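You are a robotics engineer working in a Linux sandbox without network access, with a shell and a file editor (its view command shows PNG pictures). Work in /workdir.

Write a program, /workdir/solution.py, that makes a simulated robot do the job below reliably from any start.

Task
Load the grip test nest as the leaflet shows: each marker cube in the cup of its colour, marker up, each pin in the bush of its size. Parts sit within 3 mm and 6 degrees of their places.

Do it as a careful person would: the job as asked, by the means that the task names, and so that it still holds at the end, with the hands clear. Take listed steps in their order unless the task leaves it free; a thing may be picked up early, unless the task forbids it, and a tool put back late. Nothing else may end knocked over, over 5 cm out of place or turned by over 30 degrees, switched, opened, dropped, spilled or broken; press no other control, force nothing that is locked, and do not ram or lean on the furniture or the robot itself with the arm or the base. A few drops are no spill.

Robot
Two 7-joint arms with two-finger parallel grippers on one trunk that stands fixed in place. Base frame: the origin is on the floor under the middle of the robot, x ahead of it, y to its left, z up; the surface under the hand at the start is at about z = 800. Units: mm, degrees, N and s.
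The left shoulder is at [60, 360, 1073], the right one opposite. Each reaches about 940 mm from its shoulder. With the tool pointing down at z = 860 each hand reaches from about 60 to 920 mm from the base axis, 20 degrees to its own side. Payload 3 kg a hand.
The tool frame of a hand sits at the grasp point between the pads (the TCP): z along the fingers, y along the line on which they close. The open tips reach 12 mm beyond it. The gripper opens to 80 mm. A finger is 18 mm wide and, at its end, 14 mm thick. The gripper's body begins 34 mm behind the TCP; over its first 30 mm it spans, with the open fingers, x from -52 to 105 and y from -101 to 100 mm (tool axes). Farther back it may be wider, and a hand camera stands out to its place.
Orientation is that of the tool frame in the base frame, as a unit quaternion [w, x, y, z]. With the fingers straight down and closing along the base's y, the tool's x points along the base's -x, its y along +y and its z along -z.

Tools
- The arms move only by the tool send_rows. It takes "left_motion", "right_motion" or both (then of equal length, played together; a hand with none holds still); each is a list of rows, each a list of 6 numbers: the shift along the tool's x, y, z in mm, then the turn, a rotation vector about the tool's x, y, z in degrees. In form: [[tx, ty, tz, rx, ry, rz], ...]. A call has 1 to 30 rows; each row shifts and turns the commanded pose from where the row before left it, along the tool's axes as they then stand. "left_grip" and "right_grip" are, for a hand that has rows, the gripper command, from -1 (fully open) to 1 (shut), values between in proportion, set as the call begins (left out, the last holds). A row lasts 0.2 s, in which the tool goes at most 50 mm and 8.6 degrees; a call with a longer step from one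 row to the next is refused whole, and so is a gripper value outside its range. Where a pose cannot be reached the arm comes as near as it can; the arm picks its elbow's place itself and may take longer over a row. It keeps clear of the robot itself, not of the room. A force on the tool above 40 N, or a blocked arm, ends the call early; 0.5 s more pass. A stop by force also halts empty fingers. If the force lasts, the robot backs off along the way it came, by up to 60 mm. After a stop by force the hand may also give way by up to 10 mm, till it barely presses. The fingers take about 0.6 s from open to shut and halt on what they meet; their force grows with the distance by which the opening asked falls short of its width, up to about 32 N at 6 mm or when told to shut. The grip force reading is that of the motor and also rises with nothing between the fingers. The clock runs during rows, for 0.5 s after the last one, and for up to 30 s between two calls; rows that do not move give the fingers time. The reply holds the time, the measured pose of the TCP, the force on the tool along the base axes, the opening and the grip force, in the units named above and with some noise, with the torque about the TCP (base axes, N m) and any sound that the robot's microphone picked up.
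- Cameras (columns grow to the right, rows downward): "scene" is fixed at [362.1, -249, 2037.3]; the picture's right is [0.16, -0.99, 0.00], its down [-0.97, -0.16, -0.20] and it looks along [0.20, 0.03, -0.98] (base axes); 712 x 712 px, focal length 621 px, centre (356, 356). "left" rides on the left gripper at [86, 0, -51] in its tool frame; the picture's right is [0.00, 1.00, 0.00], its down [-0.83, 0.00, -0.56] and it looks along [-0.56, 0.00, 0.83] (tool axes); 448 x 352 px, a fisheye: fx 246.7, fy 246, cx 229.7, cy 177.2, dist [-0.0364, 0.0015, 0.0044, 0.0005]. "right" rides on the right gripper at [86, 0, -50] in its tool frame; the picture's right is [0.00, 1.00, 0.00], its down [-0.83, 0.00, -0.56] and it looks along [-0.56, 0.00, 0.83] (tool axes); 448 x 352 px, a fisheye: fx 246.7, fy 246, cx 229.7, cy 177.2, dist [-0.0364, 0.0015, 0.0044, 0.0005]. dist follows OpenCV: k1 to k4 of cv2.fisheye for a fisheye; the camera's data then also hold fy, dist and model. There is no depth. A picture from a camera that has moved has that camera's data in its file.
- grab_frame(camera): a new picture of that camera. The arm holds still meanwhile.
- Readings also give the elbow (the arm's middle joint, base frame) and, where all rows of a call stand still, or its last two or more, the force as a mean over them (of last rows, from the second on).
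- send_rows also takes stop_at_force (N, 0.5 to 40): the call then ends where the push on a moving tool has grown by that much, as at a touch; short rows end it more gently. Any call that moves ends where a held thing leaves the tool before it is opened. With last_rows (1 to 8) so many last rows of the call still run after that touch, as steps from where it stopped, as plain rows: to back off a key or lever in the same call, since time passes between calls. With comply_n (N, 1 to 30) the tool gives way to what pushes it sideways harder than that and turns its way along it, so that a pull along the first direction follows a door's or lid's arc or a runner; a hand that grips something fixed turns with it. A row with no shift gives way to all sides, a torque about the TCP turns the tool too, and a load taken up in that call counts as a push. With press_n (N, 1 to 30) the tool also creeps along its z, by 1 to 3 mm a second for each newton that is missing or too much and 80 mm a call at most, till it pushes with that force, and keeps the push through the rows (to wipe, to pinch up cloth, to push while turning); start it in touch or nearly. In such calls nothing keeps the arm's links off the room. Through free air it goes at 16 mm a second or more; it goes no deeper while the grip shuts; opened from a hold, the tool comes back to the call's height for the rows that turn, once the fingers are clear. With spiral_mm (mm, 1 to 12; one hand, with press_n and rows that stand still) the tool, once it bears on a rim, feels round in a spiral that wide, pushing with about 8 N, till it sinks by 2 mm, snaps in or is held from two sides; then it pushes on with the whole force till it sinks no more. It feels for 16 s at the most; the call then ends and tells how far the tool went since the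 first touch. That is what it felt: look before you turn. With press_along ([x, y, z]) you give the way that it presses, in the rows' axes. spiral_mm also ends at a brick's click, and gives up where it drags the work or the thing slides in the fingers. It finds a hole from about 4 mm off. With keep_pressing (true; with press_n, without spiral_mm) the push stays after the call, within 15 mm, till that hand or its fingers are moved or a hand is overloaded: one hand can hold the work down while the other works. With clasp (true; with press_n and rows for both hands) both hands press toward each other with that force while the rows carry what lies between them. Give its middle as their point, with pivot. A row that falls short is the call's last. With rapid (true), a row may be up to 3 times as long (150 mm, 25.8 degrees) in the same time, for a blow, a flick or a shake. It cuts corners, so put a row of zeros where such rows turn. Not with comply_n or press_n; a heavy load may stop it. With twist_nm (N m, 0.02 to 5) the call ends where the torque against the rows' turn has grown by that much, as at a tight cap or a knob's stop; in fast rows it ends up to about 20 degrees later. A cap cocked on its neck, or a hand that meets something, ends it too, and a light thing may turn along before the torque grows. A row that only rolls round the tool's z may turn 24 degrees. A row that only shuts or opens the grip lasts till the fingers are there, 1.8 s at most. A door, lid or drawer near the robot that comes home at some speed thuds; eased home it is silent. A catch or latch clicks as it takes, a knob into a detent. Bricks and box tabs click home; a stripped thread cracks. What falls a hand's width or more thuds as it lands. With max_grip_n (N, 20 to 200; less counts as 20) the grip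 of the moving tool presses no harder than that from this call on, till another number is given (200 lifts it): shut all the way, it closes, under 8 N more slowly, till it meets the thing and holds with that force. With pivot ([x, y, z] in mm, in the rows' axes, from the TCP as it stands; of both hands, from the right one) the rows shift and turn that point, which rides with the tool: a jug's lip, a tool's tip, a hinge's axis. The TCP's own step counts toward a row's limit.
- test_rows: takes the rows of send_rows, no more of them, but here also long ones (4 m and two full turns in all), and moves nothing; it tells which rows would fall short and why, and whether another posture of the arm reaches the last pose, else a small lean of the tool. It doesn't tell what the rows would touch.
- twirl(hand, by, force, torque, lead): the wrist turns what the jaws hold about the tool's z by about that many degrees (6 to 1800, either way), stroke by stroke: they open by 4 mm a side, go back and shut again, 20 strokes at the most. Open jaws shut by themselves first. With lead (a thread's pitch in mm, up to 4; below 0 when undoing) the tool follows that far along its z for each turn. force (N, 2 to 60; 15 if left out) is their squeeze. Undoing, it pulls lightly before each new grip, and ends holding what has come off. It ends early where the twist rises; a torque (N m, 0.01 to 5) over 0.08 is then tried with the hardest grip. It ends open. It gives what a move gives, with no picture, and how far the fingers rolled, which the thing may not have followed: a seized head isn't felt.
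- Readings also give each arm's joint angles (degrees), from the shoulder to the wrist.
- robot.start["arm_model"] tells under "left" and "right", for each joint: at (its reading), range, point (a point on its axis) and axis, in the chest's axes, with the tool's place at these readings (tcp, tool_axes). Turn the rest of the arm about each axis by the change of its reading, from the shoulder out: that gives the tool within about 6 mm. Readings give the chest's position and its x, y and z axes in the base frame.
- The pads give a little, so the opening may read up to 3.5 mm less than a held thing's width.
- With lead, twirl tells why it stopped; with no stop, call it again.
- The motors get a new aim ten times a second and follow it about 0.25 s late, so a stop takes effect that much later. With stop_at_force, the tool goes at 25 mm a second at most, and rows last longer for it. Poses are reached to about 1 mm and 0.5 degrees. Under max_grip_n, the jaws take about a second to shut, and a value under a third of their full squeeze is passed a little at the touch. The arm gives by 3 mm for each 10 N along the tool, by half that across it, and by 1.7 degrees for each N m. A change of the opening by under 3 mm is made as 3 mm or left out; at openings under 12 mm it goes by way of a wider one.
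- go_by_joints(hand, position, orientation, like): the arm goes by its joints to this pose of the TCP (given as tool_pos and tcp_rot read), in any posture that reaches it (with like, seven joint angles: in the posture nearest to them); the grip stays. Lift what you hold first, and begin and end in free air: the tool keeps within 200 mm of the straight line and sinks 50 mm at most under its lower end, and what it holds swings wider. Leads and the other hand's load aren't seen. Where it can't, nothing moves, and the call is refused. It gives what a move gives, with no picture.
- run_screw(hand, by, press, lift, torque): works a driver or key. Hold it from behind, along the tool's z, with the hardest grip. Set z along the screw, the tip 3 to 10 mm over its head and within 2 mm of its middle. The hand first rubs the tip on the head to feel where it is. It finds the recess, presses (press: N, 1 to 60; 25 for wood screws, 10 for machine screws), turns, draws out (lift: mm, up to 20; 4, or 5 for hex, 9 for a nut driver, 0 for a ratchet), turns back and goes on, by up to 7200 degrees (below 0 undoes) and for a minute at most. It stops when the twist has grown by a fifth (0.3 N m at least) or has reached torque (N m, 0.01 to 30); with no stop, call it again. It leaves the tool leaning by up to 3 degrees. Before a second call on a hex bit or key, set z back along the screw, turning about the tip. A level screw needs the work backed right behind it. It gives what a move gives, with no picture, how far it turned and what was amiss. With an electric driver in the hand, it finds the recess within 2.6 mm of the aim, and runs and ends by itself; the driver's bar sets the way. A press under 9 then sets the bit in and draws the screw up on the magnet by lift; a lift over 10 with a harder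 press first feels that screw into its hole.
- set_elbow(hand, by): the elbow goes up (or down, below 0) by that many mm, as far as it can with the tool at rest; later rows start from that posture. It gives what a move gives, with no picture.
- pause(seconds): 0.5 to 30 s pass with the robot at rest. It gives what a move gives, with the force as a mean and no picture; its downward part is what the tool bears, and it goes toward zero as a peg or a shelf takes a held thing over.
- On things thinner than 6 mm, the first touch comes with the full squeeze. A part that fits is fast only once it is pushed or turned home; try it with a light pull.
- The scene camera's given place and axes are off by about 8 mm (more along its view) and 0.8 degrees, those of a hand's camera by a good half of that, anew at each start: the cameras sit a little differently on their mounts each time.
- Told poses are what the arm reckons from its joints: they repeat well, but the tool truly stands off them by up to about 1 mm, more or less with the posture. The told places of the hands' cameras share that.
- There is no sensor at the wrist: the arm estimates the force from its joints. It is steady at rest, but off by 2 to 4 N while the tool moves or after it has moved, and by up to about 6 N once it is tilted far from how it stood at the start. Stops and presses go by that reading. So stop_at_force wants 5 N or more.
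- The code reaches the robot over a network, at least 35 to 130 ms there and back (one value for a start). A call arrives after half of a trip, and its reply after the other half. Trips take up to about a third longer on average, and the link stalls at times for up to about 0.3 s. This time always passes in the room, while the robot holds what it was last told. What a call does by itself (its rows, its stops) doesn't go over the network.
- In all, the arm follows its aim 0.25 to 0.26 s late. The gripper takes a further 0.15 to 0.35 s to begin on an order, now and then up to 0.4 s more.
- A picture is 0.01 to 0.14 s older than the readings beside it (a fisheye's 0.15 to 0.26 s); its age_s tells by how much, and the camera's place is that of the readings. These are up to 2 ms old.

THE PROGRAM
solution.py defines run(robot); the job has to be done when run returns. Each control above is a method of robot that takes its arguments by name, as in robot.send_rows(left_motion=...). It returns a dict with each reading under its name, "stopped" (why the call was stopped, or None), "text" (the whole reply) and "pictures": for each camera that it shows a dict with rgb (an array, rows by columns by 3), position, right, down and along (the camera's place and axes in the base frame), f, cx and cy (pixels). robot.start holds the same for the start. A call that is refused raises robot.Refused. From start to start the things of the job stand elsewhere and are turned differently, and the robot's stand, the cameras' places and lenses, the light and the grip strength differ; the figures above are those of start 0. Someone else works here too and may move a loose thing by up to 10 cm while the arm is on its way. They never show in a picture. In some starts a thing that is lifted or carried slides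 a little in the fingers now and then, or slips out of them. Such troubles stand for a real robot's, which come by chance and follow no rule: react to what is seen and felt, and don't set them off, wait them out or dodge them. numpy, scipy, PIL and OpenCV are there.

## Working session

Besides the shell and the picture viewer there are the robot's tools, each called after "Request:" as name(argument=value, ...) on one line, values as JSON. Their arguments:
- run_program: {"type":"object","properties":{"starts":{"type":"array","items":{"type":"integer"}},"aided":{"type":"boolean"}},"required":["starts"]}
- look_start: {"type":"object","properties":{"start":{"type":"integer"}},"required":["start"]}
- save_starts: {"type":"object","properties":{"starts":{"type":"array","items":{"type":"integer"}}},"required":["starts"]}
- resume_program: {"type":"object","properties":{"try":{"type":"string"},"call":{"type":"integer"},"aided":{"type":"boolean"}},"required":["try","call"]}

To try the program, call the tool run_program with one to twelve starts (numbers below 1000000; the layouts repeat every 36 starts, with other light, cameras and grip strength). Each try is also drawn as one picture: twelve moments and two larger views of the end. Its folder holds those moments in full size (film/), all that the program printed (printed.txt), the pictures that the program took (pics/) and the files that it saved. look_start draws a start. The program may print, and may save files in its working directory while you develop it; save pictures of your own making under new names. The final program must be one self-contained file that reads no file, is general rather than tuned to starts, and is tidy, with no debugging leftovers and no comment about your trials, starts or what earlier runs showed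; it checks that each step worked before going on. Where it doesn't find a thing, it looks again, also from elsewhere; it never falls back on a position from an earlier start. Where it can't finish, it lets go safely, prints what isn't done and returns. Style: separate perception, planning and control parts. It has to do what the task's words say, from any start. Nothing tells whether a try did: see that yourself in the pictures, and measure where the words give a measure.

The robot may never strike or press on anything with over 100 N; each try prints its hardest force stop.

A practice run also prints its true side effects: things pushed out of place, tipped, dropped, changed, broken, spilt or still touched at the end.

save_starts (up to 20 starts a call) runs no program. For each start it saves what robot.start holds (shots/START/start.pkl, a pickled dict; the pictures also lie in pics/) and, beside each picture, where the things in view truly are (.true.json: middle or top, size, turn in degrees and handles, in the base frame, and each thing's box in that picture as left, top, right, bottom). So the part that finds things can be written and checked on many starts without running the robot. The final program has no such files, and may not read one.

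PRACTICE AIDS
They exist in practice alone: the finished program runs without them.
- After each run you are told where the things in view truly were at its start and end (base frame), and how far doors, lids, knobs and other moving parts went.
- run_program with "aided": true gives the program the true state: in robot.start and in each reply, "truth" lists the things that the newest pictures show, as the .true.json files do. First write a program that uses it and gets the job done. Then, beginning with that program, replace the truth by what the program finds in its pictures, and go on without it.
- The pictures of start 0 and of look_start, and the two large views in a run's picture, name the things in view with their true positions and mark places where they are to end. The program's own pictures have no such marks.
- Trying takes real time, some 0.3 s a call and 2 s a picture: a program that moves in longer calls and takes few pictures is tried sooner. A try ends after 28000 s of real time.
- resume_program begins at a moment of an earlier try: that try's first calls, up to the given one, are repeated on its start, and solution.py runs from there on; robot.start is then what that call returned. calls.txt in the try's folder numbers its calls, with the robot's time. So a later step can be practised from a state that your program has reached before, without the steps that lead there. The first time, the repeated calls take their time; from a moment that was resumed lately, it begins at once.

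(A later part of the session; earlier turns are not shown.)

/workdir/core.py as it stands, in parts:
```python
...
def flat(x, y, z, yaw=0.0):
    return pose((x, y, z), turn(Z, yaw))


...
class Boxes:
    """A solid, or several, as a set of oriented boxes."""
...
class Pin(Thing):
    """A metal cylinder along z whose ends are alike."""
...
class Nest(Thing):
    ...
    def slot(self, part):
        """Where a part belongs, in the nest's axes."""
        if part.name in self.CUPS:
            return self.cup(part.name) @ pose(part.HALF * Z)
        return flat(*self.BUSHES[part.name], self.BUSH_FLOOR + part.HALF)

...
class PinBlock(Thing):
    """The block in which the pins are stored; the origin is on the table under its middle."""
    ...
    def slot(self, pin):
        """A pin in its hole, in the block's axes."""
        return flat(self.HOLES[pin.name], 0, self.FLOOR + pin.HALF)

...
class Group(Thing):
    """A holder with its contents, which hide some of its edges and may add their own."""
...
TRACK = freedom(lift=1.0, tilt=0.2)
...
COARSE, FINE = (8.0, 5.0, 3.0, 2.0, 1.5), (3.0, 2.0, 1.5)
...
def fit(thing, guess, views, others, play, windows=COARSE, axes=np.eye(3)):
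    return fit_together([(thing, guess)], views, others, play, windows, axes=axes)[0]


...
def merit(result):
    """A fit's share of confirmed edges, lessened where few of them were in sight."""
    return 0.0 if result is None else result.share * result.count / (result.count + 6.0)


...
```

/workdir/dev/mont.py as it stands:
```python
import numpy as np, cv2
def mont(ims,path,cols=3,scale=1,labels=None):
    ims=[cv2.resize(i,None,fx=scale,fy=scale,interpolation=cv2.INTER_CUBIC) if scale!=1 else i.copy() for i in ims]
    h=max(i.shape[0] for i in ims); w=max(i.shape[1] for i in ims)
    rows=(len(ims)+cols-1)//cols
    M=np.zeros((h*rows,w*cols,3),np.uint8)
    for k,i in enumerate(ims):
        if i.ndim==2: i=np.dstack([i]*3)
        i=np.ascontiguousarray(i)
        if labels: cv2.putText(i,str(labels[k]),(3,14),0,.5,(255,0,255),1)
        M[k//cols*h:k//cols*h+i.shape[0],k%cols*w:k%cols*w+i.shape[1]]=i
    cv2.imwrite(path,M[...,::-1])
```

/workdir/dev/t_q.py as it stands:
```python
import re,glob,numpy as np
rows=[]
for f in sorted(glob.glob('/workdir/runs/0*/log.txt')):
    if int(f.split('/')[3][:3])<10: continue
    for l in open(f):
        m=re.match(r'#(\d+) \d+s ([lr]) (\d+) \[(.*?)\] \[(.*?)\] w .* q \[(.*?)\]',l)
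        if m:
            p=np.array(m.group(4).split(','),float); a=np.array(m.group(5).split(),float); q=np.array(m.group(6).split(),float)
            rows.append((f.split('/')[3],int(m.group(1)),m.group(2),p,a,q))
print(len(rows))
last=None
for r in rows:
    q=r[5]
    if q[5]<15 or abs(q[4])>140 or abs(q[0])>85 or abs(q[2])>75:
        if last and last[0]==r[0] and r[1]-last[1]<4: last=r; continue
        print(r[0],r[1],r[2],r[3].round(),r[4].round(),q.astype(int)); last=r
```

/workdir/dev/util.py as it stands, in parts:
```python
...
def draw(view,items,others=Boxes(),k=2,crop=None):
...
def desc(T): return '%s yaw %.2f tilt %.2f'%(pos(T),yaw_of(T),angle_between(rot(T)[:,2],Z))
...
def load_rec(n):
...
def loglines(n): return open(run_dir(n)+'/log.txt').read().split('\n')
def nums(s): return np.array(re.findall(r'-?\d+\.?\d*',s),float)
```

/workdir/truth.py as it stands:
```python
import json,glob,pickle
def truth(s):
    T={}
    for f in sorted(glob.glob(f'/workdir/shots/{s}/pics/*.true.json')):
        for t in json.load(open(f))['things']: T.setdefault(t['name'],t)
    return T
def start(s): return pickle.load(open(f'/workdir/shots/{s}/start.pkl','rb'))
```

Request:
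run_program(starts=[4,17,8])

```text
start 4: the program ran to its end; ended at 1104 s after 570 calls; force stops 0; side effects: none; picture: runs/022_start4/film.png
truly, at the start (base frame, mm): grip test nest middle [672.0, -239.0, 827.0], turned -107.0 degrees; blue marker cube middle [757.0, -745.0, 819.0], turned -93.0 degrees; green marker cube middle [547.0, 50.0, 827.0], turned -107.0 degrees; orange marker cube middle [610.0, 30.0, 827.0], turned -107.0 degrees; red marker cube middle [567.0, 113.0, 827.0], turned -108.0 degrees; yellow marker cube middle [630.0, 93.0, 827.0], turned -108.0 degrees; copper pin middle [800.0, 222.0, 836.0], turned -117.0 degrees; steel pin middle [820.0, 259.0, 836.0], turned -117.0 degrees; brass pin middle [839.0, 296.0, 836.0], turned -117.0 degrees; chequered calibration board middle [605.0, 285.0, 807.0], turned -86.0 degrees; parts scale tare button middle [564.0, 435.0, 819.0], slid to -0.0 (shut 0.0, open 2.0); cube rack middle [578.0, 40.0, 811.0], turned -107.0 degrees; blank sheet middle [692.0, -278.0, 800.0], its own corners [[543.0, -173.0, 800.0], [543.0, -383.0, 800.0], [840.0, -383.0, 800.0], [840.0, -173.0, 800.0]], 100% lying open; parts scale middle [650.0, 490.0, 809.0], turned -90.0 degrees
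truly, at the end (base frame, mm): grip test nest middle [673.0, -239.0, 827.0], turned -106.0 degrees; blue marker cube middle [649.0, -231.0, 861.0], turned -61.0 degrees; green marker cube middle [607.0, -155.0, 831.0], turned -91.0 degrees; orange marker cube middle [573.0, -272.0, 831.0], turned -136.0 degrees; red marker cube middle [689.0, -306.0, 845.0], turned -106.0 degrees; yellow marker cube middle [723.0, -190.0, 845.0], turned -77.0 degrees; copper pin middle [788.0, -210.0, 838.0], turned 164.0 degrees; steel pin middle [771.0, -268.0, 838.0], turned 164.0 degrees; brass pin middle [754.0, -325.0, 838.0], turned 163.0 degrees; parts scale tare button middle [564.0, 435.0, 819.0], slid to -0.0 (shut 0.0, open 2.0)
truly, parts that move: parts scale tare button slides from 0 (shut) to 2 (open) mm: -0 at the start, -0 to -0 on the way, -0 at the end; console power switch turns from -12 (shut) to 12 (open) degrees: 12 at the start, 12 to 12 on the way, 12 at the end; clear button slides from 0 (shut) to 3 (open) mm: -0 at the start, -0 to -0 on the way, -0 at the end; scan button slides from 0 (shut) to 3 (open) mm: -0 at the start, -0 to -0 on the way, -0 at the end; calibrate button slides from 0 (shut) to 3 (open) mm: -0 at the start, -0 to -0 on the way, -0 at the end; red stop button slides from 0 (shut) to 8 (open) mm: 0 at the start, 0 to 0 on the way, 0 at the end; clamp wheel turns from 0 (shut) to 360 (open) degrees: 350 at the start, 350 to 350 on the way, 350 at the end; camera dial turns from -45 (shut) to 45 (open) degrees: -45 at the start, -45 to -45 on the way, -45 at the end
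blue: it slipped out of the fingers
blue: it slipped out of the fingers
blue: it slipped out of the fingers
yellow: it slipped out of the fingers
red: it slipped out of the fingers
red: the right forearm would come down on something
green: it slipped out of the fingers
orange: it slipped out of the fingers
orange: it slipped out of the fingers
All parts are in the nest.

start 17: the program ran to its end; ended at 1097 s after 592 calls; force stops 0; side effects: none; picture: runs/022_start17/film.png
truly, at the start (base frame, mm): grip test nest middle [639.0, -333.0, 827.0], turned -76.0 degrees; blue marker cube middle [707.0, -845.0, 819.0], turned -93.0 degrees; green marker cube middle [464.0, -58.0, 827.0], turned -99.0 degrees; orange marker cube middle [529.0, -68.0, 827.0], turned -99.0 degrees; red marker cube middle [474.0, 7.0, 827.0], turned -100.0 degrees; yellow marker cube middle [539.0, -3.0, 827.0], turned -100.0 degrees; copper pin middle [783.0, 37.0, 836.0], turned -87.0 degrees; steel pin middle [781.0, 79.0, 836.0], turned -87.0 degrees; brass pin middle [779.0, 121.0, 836.0], turned -87.0 degrees; chequered calibration board middle [555.0, 185.0, 807.0], turned -86.0 degrees; parts scale tare button middle [514.0, 335.0, 819.0], slid to -0.0 (shut 0.0, open 2.0); blank sheet middle [642.0, -378.0, 800.0], its own corners [[493.0, -273.0, 800.0], [493.0, -483.0, 800.0], [790.0, -483.0, 800.0], [790.0, -273.0, 800.0]], 100% lying open; pin block middle [781.0, 79.0, 815.0], turned -87.0 degrees; parts scale middle [600.0, 390.0, 809.0], turned -90.0 degrees; red stop button middle [885.0, 95.0, 870.0], slid to 0.0 (shut 0.0, open 8.0); scan button middle [878.0, 40.0, 852.0], slid to -0.0 (shut 0.0, open 3.0)
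truly, at the end (base frame, mm): grip test nest middle [639.0, -333.0, 827.0], turned -76.0 degrees; blue marker cube middle [613.0, -339.0, 861.0], turned -31.0 degrees; green marker cube middle [539.0, -295.0, 831.0], turned -61.0 degrees; orange marker cube middle [568.0, -414.0, 831.0], turned -106.0 degrees; red marker cube middle [688.0, -384.0, 845.0], turned -76.0 degrees; yellow marker cube middle [657.0, -265.0, 845.0], turned -46.0 degrees; copper pin middle [723.0, -249.0, 838.0], turned -106.0 degrees; steel pin middle [737.0, -308.0, 838.0], turned 57.0 degrees; brass pin middle [752.0, -367.0, 838.0], turned 13.0 degrees
truly, parts that move: parts scale tare button slides from 0 (shut) to 2 (open) mm: -0 at the start, -0 to -0 on the way, -0 at the end; red stop button slides from 0 (shut) to 8 (open) mm: 0 at the start, 0 to 0 on the way, 0 at the end; scan button slides from 0 (shut) to 3 (open) mm: -0 at the start, -0 to -0 on the way, -0 at the end; console power switch turns from -12 (shut) to 12 (open) degrees: 12 at the start, 12 to 12 on the way, 12 at the end; clear button slides from 0 (shut) to 3 (open) mm: -0 at the start, -0 to -0 on the way, -0 at the end; calibrate button slides from 0 (shut) to 3 (open) mm: -0 at the start, -0 to -0 on the way, -0 at the end; clamp wheel turns from 0 (shut) to 360 (open) degrees: 350 at the start, 350 to 350 on the way, 350 at the end; camera dial turns from -45 (shut) to 45 (open) degrees: -45 at the start, -45 to -45 on the way, -45 at the end
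blue: it slipped out of the fingers
yellow: it slipped out of the fingers
red: it slipped out of the fingers
green: it slipped out of the fingers
orange: it slipped out of the fingers
steel: it slipped out of the fingers
brass: the right arm fell short of its aim
All parts are in the nest.

start 8: the program ran to its end; ended at 1074 s after 581 calls; force stops 0; side effects: none; picture: runs/022_start8/film.png
truly, at the start (base frame, mm): grip test nest middle [715.0, -213.0, 827.0], turned -92.0 degrees; blue marker cube middle [757.0, -695.0, 819.0], turned -93.0 degrees; green marker cube middle [679.0, 113.0, 827.0], turned -108.0 degrees; orange marker cube middle [742.0, 93.0, 827.0], turned -108.0 degrees; red marker cube middle [699.0, 176.0, 827.0], turned -109.0 degrees; yellow marker cube middle [762.0, 156.0, 827.0], turned -109.0 degrees; copper pin middle [853.0, 328.0, 836.0], turned -83.0 degrees; steel pin middle [848.0, 370.0, 836.0], turned -83.0 degrees; brass pin middle [843.0, 411.0, 836.0], turned -83.0 degrees; blank sheet middle [692.0, -228.0, 800.0], its own corners [[543.0, -123.0, 800.0], [543.0, -333.0, 800.0], [840.0, -333.0, 800.0], [840.0, -123.0, 800.0]], 100% lying open; cube rack middle [710.0, 103.0, 811.0], turned -108.0 degrees; parts scale tare button middle [564.0, 485.0, 819.0], slid to -0.0 (shut 0.0, open 2.0); console power switch middle [932.0, 60.0, 853.0], turned to 12.0 degrees (shut -12.0, open 12.0); nest leaflet middle [961.0, -287.0, 933.0], turned -90.0 degrees; parts scale middle [650.0, 540.0, 809.0], turned -90.0 degrees; clear button middle [928.0, 114.0, 852.0], slid to -0.0 (shut 0.0, open 3.0)
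truly, at the end (base frame, mm): grip test nest middle [715.0, -214.0, 827.0], turned -91.0 degrees; blue marker cube middle [690.0, -214.0, 861.0], turned -46.0 degrees; green marker cube middle [630.0, -151.0, 831.0], turned -76.0 degrees; orange marker cube middle [627.0, -272.0, 831.0], turned -121.0 degrees; red marker cube middle [749.0, -274.0, 845.0], turned -91.0 degrees; yellow marker cube middle [751.0, -154.0, 845.0], turned -62.0 degrees; copper pin middle [819.0, -155.0, 838.0], turned -121.0 degrees; steel pin middle [818.0, -215.0, 838.0], turned -120.0 degrees; brass pin middle [817.0, -276.0, 838.0], turned -167.0 degrees; parts scale tare button middle [564.0, 485.0, 819.0], slid to -0.0 (shut 0.0, open 2.0)
truly, parts that move: parts scale tare button slides from 0 (shut) to 2 (open) mm: -0 at the start, -0 to -0 on the way, -0 at the end; console power switch turns from -12 (shut) to 12 (open) degrees: 12 at the start, 12 to 12 on the way, 12 at the end; clear button slides from 0 (shut) to 3 (open) mm: -0 at the start, -0 to -0 on the way, -0 at the end; red stop button slides from 0 (shut) to 8 (open) mm: 0 at the start, 0 to 0 on the way, 0 at the end; scan button slides from 0 (shut) to 3 (open) mm: -0 at the start, -0 to -0 on the way, -0 at the end; calibrate button slides from 0 (shut) to 3 (open) mm: -0 at the start, -0 to -0 on the way, -0 at the end; clamp wheel turns from 0 (shut) to 360 (open) degrees: 350 at the start, 350 to 350 on the way, 350 at the end; camera dial turns from -45 (shut) to 45 (open) degrees: -45 at the start, -45 to -45 on the way, -45 at the end
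blue: it slipped out of the fingers
yellow: it slipped out of the fingers
red: it slipped out of the fingers
red: the way is out of the right arm's reach
red: the way is out of the right arm's reach
red: the way is out of the right arm's reach
red: the way is out of the right arm's reach
green: it slipped out of the fingers
orange: it slipped out of the fingers
All parts are in the nest.
```

```bash
cd /workdir; cd dev; timeout 200 python summary.py 022 | head; cd ..; sed -i 's/<10: continue/<22: continue/' dev/t_q.py; python dev/t_q.py; f=runs/022_start17/log.txt; n=$(grep -n "fell short" $f | head -1 | cut -d: -f1); sed -n "$((n-16)),+24p" $f | grep -v "sight bench\|sight rack\|sight pin b" | cut -c1-240; echo; f=runs/022_start8/log.txt; n=$(grep -n "out of the right" $f | head -1 | cut -d: -f1); sed -n "$((n-22)),+62p" $f | grep -v "sight bench\|sight rack\|sight pin b" | cut -c1-240
```

```text
/022_start17 maxF 7 press 0 spirals 0 nest [] | scene d {'nest': [-1.0, 0.0, -0.0], 'rack': [0.0, -0.0, 0.0], 'pin b': [-1.0, -0.0, -0.0]}
s/022_start4 maxF 7 press 1 spirals 0 nest [] | scene d {'nest': [1.0, 0.0, 0.0], 'rack': [-0.0, -0.0, 0.0], 'pin b': [-0.0, -1.0, -0.0]}
s/022_start8 maxF 6 press 0 spirals 0 nest [] | scene d {'nest': [0.0, -1.0, 1.0], 'rack': [-0.0, -0.0, 0.0], 'pin b': [-0.0, -0.0, -0.0]}
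1000
022_start17 84 r [683. -20. 947.] [-156.   62.   -0.] [   4   30   24  105 -157   17  -32]
022_start17 436 r [ 321. -619. 1124.] [-30.  -0.   0.] [-149   69  128  139  -47   96   30]
022_start17 450 r [ 674. -107.  924.] [ 50. -28.  -0.] [-12  28  34 119   0  14 -34]
022_start4 76 r [ 653. -575.  924.] [  1. -28.  -0.] [-30  19  12 126  33  11 -52]
022_start4 236 r [457. 127. 925.] [-58. -33.   0.] [-76 -48 123  96   9  66 107]
022_start4 316 r [ 397. -173.  901.] [-124.   57.    0.] [ -88   69   71  157 -155   12 -118]
022_start4 322 r [ 481. -587. 1067.] [35. 14.  1.] [-103   73  112  121  -68  112  -14]
022_start8 146 r [493. -34. 924.] [-40. -28.  -0.] [ 87  15 -45 130 -28  38 105]
022_start8 237 r [482. -69. 924.] [100. -33.  -0.] [ 136  -19 -106  140   31   27 -100]
022_start8 268 r [469. -55. 927.] [160.  57.  -0.] [ 157  -24 -105  141  -98   72  -41]
022_start8 386 r [ 513. -286.  927.] [-167.   54.    0.] [113  43 -92 156 147  37  68]
022_start8 413 r [ 460. -290.  925.] [-76. -33.  -0.] [-56 -28  79 154  -9  37 104]
022_start8 427 r [476. -52. 924.] [-60. -33.  -0.] [ 99  21 -55 128 -20  50 118]
   sight steel 1 [ 736.67 -309.19  838.  ] y59.0 t0.0 m0.78 n38 d [-0.84  0.06 -0.01  0.    0.   -0.  ] 0.0s
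   CHECK steel [0.84 0.  ]
#535 989s r 16 [319.9, -620.1, 1119.4] [-29.9  -0.1  -0. ] w 25.4 F [2.3, 1.2, 1.0] q [  2 -45 -39 143 -27  77  10]   
#536 990s r 0 [320.0, -619.9, 1120.3] [-29.9   0.   -0. ] w 25.4 F [2.5, 0.4, 0.1] q [-19 -37 -22 144 -14  72  -2] ['hand', 'position', 'orientation', 'like']  
#537 pic scene
   sight nest 1 [ 637.78 -334.01  800.  ] y-75.9 t0.0 m0.91 n153 d [-0.31  0.02 -0.    0.   -0.    0.07] 0.1s
PLAN brass right cost 5.1 open 29 0.4s
#539 996s r 23 [779.2, 119.8, 924.1] [ 32.1 -31.8  -0. ] w 29.4 F [2.4, 1.6, -1.6] q [ 25  57  14  64 -21  29  12] ['right_grip']  
#540 pic right
   sight brass 1 [779.52 120.28 835.5 ] y-170.5 t0.0 m0.88 n43 d [-1.44 -0.79  0.93  0.04  0.04  0.  ] 0.0s
#541 1000s r 14 [778.3, 119.1, 912.6] [-20.6 -32.   -0.3] w 29.4 F [1.8, 0.3, -1.9] q [ 41  78 -11  22 -19  64  67]   
#542 1001s r 3 [778.5, 118.9, 912.8] [-20.4 -32.   -0.2] w 29.4 F [1.6, 0.1, -2.2] q [ 41  78 -11  22 -19  64  67]   
SETBACK the right arm fell short of its aim
#544 1006s r 24 [318.8, -619.2, 1119.6] [-30.3   0.1   0.1] w 29.4 F [1.9, 0.6, -0.7] q [  5 -47 -40 143 -29  78  12]   
#545 1008s r 0 [320.0, -619.9, 1119.6] [-30.3  -0.1  -0.3] w 29.4 F [3.0, -0.9, 0.5] q [-19 -37 -22 144 -14  72  -2] ['hand', 'position', 'orientation', 'like']  
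#546 pic scene
   sight nest 1 [ 637.79 -333.98  800.  ] y-76.0 t0.0 m0.91 n153 d [-0.31  0.05 -0.    0.   -0.    0.05] 0.1s
#547 pic scene

#229 416s l 21 [478.6, -49.8, 836.9] [99.9 57.5  0. ] w 37.7 F [2.0, -1.2, -0.2] q [ 31  26   8 127 120  38  25] ['stop_at_force']  
#230 418s l 19 [478.9, -50.2, 828.0] [99.9 57.5  0. ] w 37.7 F [1.9, -0.8, 0.5] q [ 31  28   8 127 120  38  24] ['stop_at_force'] stopped in row 8 (left hand): the force on the tool changed  
#231 420s l 4 [478.4, -50.3, 828.1] [99.1 57.6  0.7] w 49.6 F [1.9, -0.2, -0.1] q [ 31  28   8 127 120  38  24] ['left_grip']  
#232 422s l 7 [478.2, -49.9, 892.3] [99.1 57.6  0.7] w 49.6 F [1.7, -1.6, -1.4] q [ 30  18  10 130 115  35  32]   
PLAN red right cost 17.0 open 50 1.1s
#234 427s l 20 [319.6, 619.2, 1120.7] [30.   0.3  0.1] w 49.6 F [1.6, -0.9, -0.2] q [-10 -40 -29 143 -19  74   2]   
#235 428s l 0 [319.6, 620.0, 1119.6] [30.   0.3  0.1] w 49.6 F [1.4, -0.3, -0.5] q [-19 -37 -22 144 -14  72  -2] ['hand', 'position', 'orientation', 'like']  
#237 433s r 21 [481.7, -68.6, 924.0] [ 99.7 -33.1  -0.3] w 50.0 F [1.0, 0.1, 0.3] q [ 136  -19 -106  140   31   27 -100] ['right_grip']  
#238 pic right
   sight red 1 [481.26 -62.33 819.07] y-57.9 t89.8 m0.94 n91 d [ 1.26 -2.33  0.07 -0.18 -0.11  0.16] 0.1s
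   marker red same 0.7624796 0.7624796
#239 435s r 5 [482.7, -71.6, 885.0] [100.5 -33.    0.3] w 50.0 F [0.3, 0.1, 0.5] q [ 143  -26 -115  141   26   21 -100]   
#240 439s r 18 [482.9, -71.5, 830.3] [100.5 -33.    0.3] w 50.0 F [1.3, 0.9, 0.7] q [ 152  -34 -124  140   22   14 -102] ['stop_at_force']  
#241 441s r 6 [482.9, -71.4, 830.3] [100.4 -33.1   0.4] w 37.7 F [1.3, 1.0, 0.8] q [ 152  -34 -124  140   22   14 -102] ['right_grip']  
#242 443s r 5 [482.7, -71.5, 866.1] [100.4 -33.1   0.3] w 37.7 F [1.1, 0.9, -0.7] q [ 147  -28 -119  141   26   19 -102]   
PLACE red seat=False cost 12.4 [480. -60. 819.] y-100.0 t0.0
#243 test right hand would fall short: row 5, 6, 7 (row 5: joint 1 at its end (1 is at the shoulder); short by 3.0 mm and 10.0 degrees; another posture of the arm reaches the last pose)
#244 test right hand would fall short: row 5, 6, 7 (row 5: joint 1 at its end (1 is at the shoulder); short by 6.0 mm and 12.0 degrees; another posture of the arm reaches the last pose)
#245 test right hand would fall short: row 5, 6, 7 (row 5: joint 1 at its end (1 is at the shoulder); short by 10.0 mm and 14.0 degrees; another posture of the arm reaches the last pose)
#246 test right hand would fall short: row 10, 11, 12, 13, 14, 15, 16, 17, 18 (row 10: joint 2, 7 at its end (1 is at the shoulder); short by 2.0 mm and 9.0 degrees; another posture of the arm reaches the last pose)
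#247 test right hand would fall short: row 10, 11, 12, 13, 14, 15, 16, 17, 18 (row 10: joint 2, 7 at its end (1 is at the shoulder); short by 1.0 mm and 9.0 degrees; another posture of the arm reaches the last pose)
#248 test right hand would fall short: row 10, 11, 12, 13, 14, 15, 16, 17, 18 (row 10: joint 2, 7 at its end (1 is at the shoulder); short by 1.0 mm and 10.0 degrees; another posture of the arm reaches the last pose)
SETBACK the way is out of the right arm's reach
PLACE red seat=False cost 12.7 [480. -60. 819.] y-60.0 t0.0
#249 test right hand would fall short: row 6, 7 (row 6: joint 1 at its end (1 is at the shoulder); short by 49.0 mm and 7.0 degrees; another posture of the arm reaches the last pose)
#250 test right hand would fall short: row 6, 7 (row 6: joint 1 at its end (1 is at the shoulder); short by 54.0 mm and 8.0 degrees; another posture of the arm reaches the last pose)
#251 test right hand would fall short: row 6, 7 (row 6: joint 1 at its end (1 is at the shoulder); short by 56.0 mm and 8.0 degrees; another posture of the arm reaches the last pose)
#252 test right hand would fall short: row 12, 13, 14, 15, 16, 17, 18 (row 12: joint 1, 7 at its end (1 is at the shoulder); short by 3.0 mm and 23.0 degrees; another posture of the arm reaches the last pose)
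#253 test right hand would fall short: row 11, 12, 13, 14, 15, 16, 17, 18 (row 11: joint 1, 7 at its end (1 is at the shoulder); short by 2.0 mm and 8.0 degrees; another posture of the arm reaches the last pose)
#254 test right hand would fall short: row 11, 12, 13, 14, 15, 16, 17, 18 (row 11: joint 1, 7 at its end (1 is at the shoulder); short by 3.0 mm and 15.0 degrees; another posture of the arm reaches the last pose)
SETBACK the way is out of the right arm's reach
PLACE red seat=False cost 12.7 [480. -60. 819.] y-140.0 t0.0
#255 test right hand would fall short: row 6, 7, 8 (row 6: joint 1 at its end (1 is at the shoulder); short by 4.0 mm and 12.0 degrees; another posture of the arm reaches the last pose)
#256 test right hand would fall short: row 6, 7, 8 (row 6: joint 1 at its end (1 is at the shoulder); short by 8.0 mm and 14.0 degrees; another posture of the arm reaches the last pose)
#257 test right hand would fall short: row 6, 7, 8 (row 6: joint 1 at its end (1 is at the shoulder); short by 12.0 mm and 18.0 degrees; another posture of the arm reaches the last pose)
#258 test right hand would fall short: row 10, 11, 12, 13, 14, 15, 16 (row 10: joint 2, 7 at its end (1 is at the shoulder); short by 2.0 mm and 15.0 degrees; another posture of the arm reaches the last pose)
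#259 test right hand would fall short: row 10, 11, 12, 13, 14, 15, 16 (row 10: joint 2, 7 at its end (1 is at the shoulder); short by 1.0 mm and 15.0 degrees; another posture of the arm reaches the last pose)
#260 test right hand would fall short: row 10, 11, 12, 13, 14, 15, 16 (row 10: joint 2, 7 at its end (1 is at the shoulder); short by 2.0 mm and 16.0 degrees; another posture of the arm reaches the last pose)
SETBACK the way is out of the right arm's reach
PLACE red seat=False cost 12.9 [480.  40. 819.] y-100.0 t0.0
#261 test right hand would fall short: row 5, 6, 7 (row 5: joint 1 at its end (1 is at the shoulder); short by 44.0 mm and 20.0 degrees; another posture of the arm reaches the last pose)
#262 test right hand would fall short: row 5, 6, 7 (row 5: joint 1 at its end (1 is at the shoulder); short by 44.0 mm and 19.0 degrees; another posture of the arm reaches the last pose)
#263 test right hand would fall short: row 5, 6, 7 (row 5: joint 1 at its end (1 is at the shoulder); short by 44.0 mm and 18.0 degrees; another posture of the arm reaches the last pose)
#264 test right hand would fall short: row 10, 11, 12, 13, 14, 15, 16, 17 (row 10: joint 2, 7 at its end (1 is at the shoulder); short by 10.0 mm and 15.0 degrees; another posture of the arm reaches the last pose)
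#265 test right hand would fall short: row 10, 11, 12, 13, 14, 15, 16, 17 (row 10: joint 2, 7 at its end (1 is at the shoulder); short by 9.0 mm and 15.0 degrees; another posture of the arm reaches the last pose)
#266 test right hand would fall short: row 10, 11, 12, 13, 14, 15, 16, 17 (row 10: joint 2, 7 at its end (1 is at the shoulder); short by 9.0 mm and 15.0 degrees; another posture of the arm reaches the last pose)
SETBACK the way is out of the right arm's reach
PLACE red seat=False cost 13.2 [480. -60. 819.] y-20.0 t0.0
#268 455s r 20 [469.4, -55.3, 926.8] [160.3  56.8  -0.3] w 37.7 F [0.7, 1.0, -0.6] q [ 157  -24 -105  141  -98   72  -41]   
#269 pic right
   held red [-2.05 -1.5  14.76] d [-0.4  -1.5   0.21 -0.12  0.37 -0.06] m0.91 n64 1.1s
#270 461s r 21 [470.0, -58.1, 837.2] [160.1  57.   -0.1] w 37.7 F [1.7, 0.5, -0.6] q [ 161  -52 -111  139 -118   91  -37] ['stop_at_force']  
#271 464s r 19 [470.0, -57.5, 830.2] [159.7  57.    0.4] w 37.7 F [1.5, 0.3, 0.4] q [ 160  -55 -111  139 -120   93  -37] ['stop_at_force'] stopped in row 7 (right hand): the force on the tool changed 
#272 465s r 4 [470.0, -57.4, 830.2] [159.7  57.    0.4] w 49.6 F [1.1, 0.5, -0.4] q [ 160  -55 -111  139 -120   93  -37] ['right_grip']  
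#273 467s r 7 [470.6, -58.1, 895.1] [159.8  56.9   0.4] w 49.6 F [1.5, -1.0, -0.9] q [ 153  -49 -101  141 -113   92  -42]   
PLAN red right cost 0.7 open 50 0.7s
#275 472s r 18 [479.5, -60.2, 918.0] [70.   0.1 -0.1] w 49.6 F [0.5, -0.6, -0.6] q [135 -70 -90 128 -73  78  11] ['right_grip']  
#276 pic right
   sight red 1 [480.94 -62.41 819.32] y-19.5 t0.1 m0.94 n91 d [ 0.94 -2.41  0.32  0.09 -0.02  0.5 ] 0.1s
   marker red same 1.1218928 1.1218928
#277 474s r 5 [481.2, -61.6, 885.2] [70.6  0.2 -0.1] w 49.6 F [-0.2, -0.6, 0.3] q [136 -71 -94 128 -77  76  11]   
#278 478s r 18 [481.5, -62.3, 829.4] [70.6  0.2 -0.1] w 49.6 F [-0.3, -1.6, -0.2] q [ 138  -74 -101  127  -83   72   12] ['stop_at_force']  
#279 480s r 6 [481.5, -62.2, 829.4] [70.6  0.1 -0.2] w 37.4 F [-0.3, -1.6, -0.2] q [ 138  -74 -101  127  -83   72   12] ['right_grip']  
```

```bash
cd /workdir; f=runs/022_start17/log.txt; n=$(grep -n "fell short" $f | head -1 | cut -d: -f1); sed -n "$((n-12)),+34p" $f | grep -v "sight bench\|sight rack\|sight nest" | cut -c1-200; cd dev; cat > t_a.py <<'E'
from util import *
V,M=load_rec((22,17)); v=V[540]
b=PinBlock(); p=Pin('brass'); G=Group(b,[(p,b.slot(p))],True)
L=[l for l in loglines((22,17))]; i=[k for k,l in enumerate(L) if l.startswith('#540')][0]
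x=nums(L[i+1].split('block 1')[1]); 
ims=[draw(v,[(G,flat(781,79,800,-87))]),draw(v,[(G,flat(x[0],x[1],x[2],x[3]))])]
for T in (flat(781,79,800,-87),flat(x[0],x[1],x[2],x[3])):
  for w in (FINE,COARSE):
    f=fit(G,T,[v],Boxes(),TRACK,w); print(desc(f.pose),f.share,f.count,merit(f))
cv2.imwrite('/workdir/v/a.png',np.hstack(ims)[...,::-1])
E
OMP_NUM_THREADS=1 timeout 200 python t_a.py
```

```text
#537 pic scene
   sight pin block 1 [780.82  78.01 800.  ] y-87.5 t0.0 m0.90 n91 d [ 0.62 -0.34  1.53 -0.2   0.16  0.31] 0.1s
PLAN brass right cost 5.1 open 29 0.4s
#539 996s r 23 [779.2, 119.8, 924.1] [ 32.1 -31.8  -0. ] w 29.4 F [2.4, 1.6, -1.6] q [ 25  57  14  64 -21  29  12] ['right_grip']  
#540 pic right
   sight pin block 1 [739.55 114.11 798.55] y-170.5 t0.0 m0.71 n46 d [-40.64  35.76   0.08  -0.06   0.22 -82.71] 1.0s
   sight brass 1 [779.52 120.28 835.5 ] y-170.5 t0.0 m0.88 n43 d [-1.44 -0.79  0.93  0.04  0.04  0.  ] 0.0s
#541 1000s r 14 [778.3, 119.1, 912.6] [-20.6 -32.   -0.3] w 29.4 F [1.8, 0.3, -1.9] q [ 41  78 -11  22 -19  64  67]   
#542 1001s r 3 [778.5, 118.9, 912.8] [-20.4 -32.   -0.2] w 29.4 F [1.6, 0.1, -2.2] q [ 41  78 -11  22 -19  64  67]   
SETBACK the right arm fell short of its aim
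#544 1006s r 24 [318.8, -619.2, 1119.6] [-30.3   0.1   0.1] w 29.4 F [1.9, 0.6, -0.7] q [  5 -47 -40 143 -29  78  12]   
#545 1008s r 0 [320.0, -619.9, 1119.6] [-30.3  -0.1  -0.3] w 29.4 F [3.0, -0.9, 0.5] q [-19 -37 -22 144 -14  72  -2] ['hand', 'position', 'orientation', 'like']  
#546 pic scene
   sight pin block 1 none  0.3s
#547 pic scene
   sight pin block 1 none  0.3s
   LEADS [[780.0, 120.0], [799.0, 52.0], [799.0, 73.0], [543.0, -6.0], [533.0, -67.0], [477.0, 8.0], [464.0, -60.0], [729.0, -251.0]]
#549 1014s l 18 [771.2, 162.0, 958.1] [-78.6   0.1   0.2] w 79.9 F [-1.0, 1.0, 1.0] q [ 15  41   1  75  -1  64 -63] ['left_grip']  
#550 pic left
#552 1017s l 11 [739.5, 133.8, 957.7] [-18.5  -0.5  -0.2] w 79.9 F [-0.5, 0.2, 1.9] q [25 36 -8 84  5 60 -3] ['left_grip']  
#553 pic left
#555 1020s l 11 [747.0, 92.1, 957.5] [41.9  0.3 -0.1] w 79.9 F [0.1, -1.1, 0.4] q [ 34  42 -18  75  14  65  57] ['left_grip']  
#556 pic left
   sight pin block 3 none  1.7s
   DISCOVER brass [779.52 120.28 818.  ] 3 True [777.58 121.04 836.  ] y-170.5 t0.1 m0.86 pin block 3.1s
PLAN brass right cost 4.9 open 29 0.4s
[778.5   77.17 801.43] yaw -87.19 tilt 0.12 0.7129612793396045 54.89801850914955 0.6427165032243534
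[778.14  76.84 801.6 ] yaw -87.00 tilt 0.14 0.6448702907988003 36.11273628473282 0.552992581437143
[739.87 115.18 798.26] yaw -171.61 tilt 0.04 0.8424790838979325 44.651391446590424 0.742681736598644
[740.28 114.1  798.17] yaw -169.94 tilt 0.02 0.7795027026699649 42.093145944178104 0.6822535806963593
```

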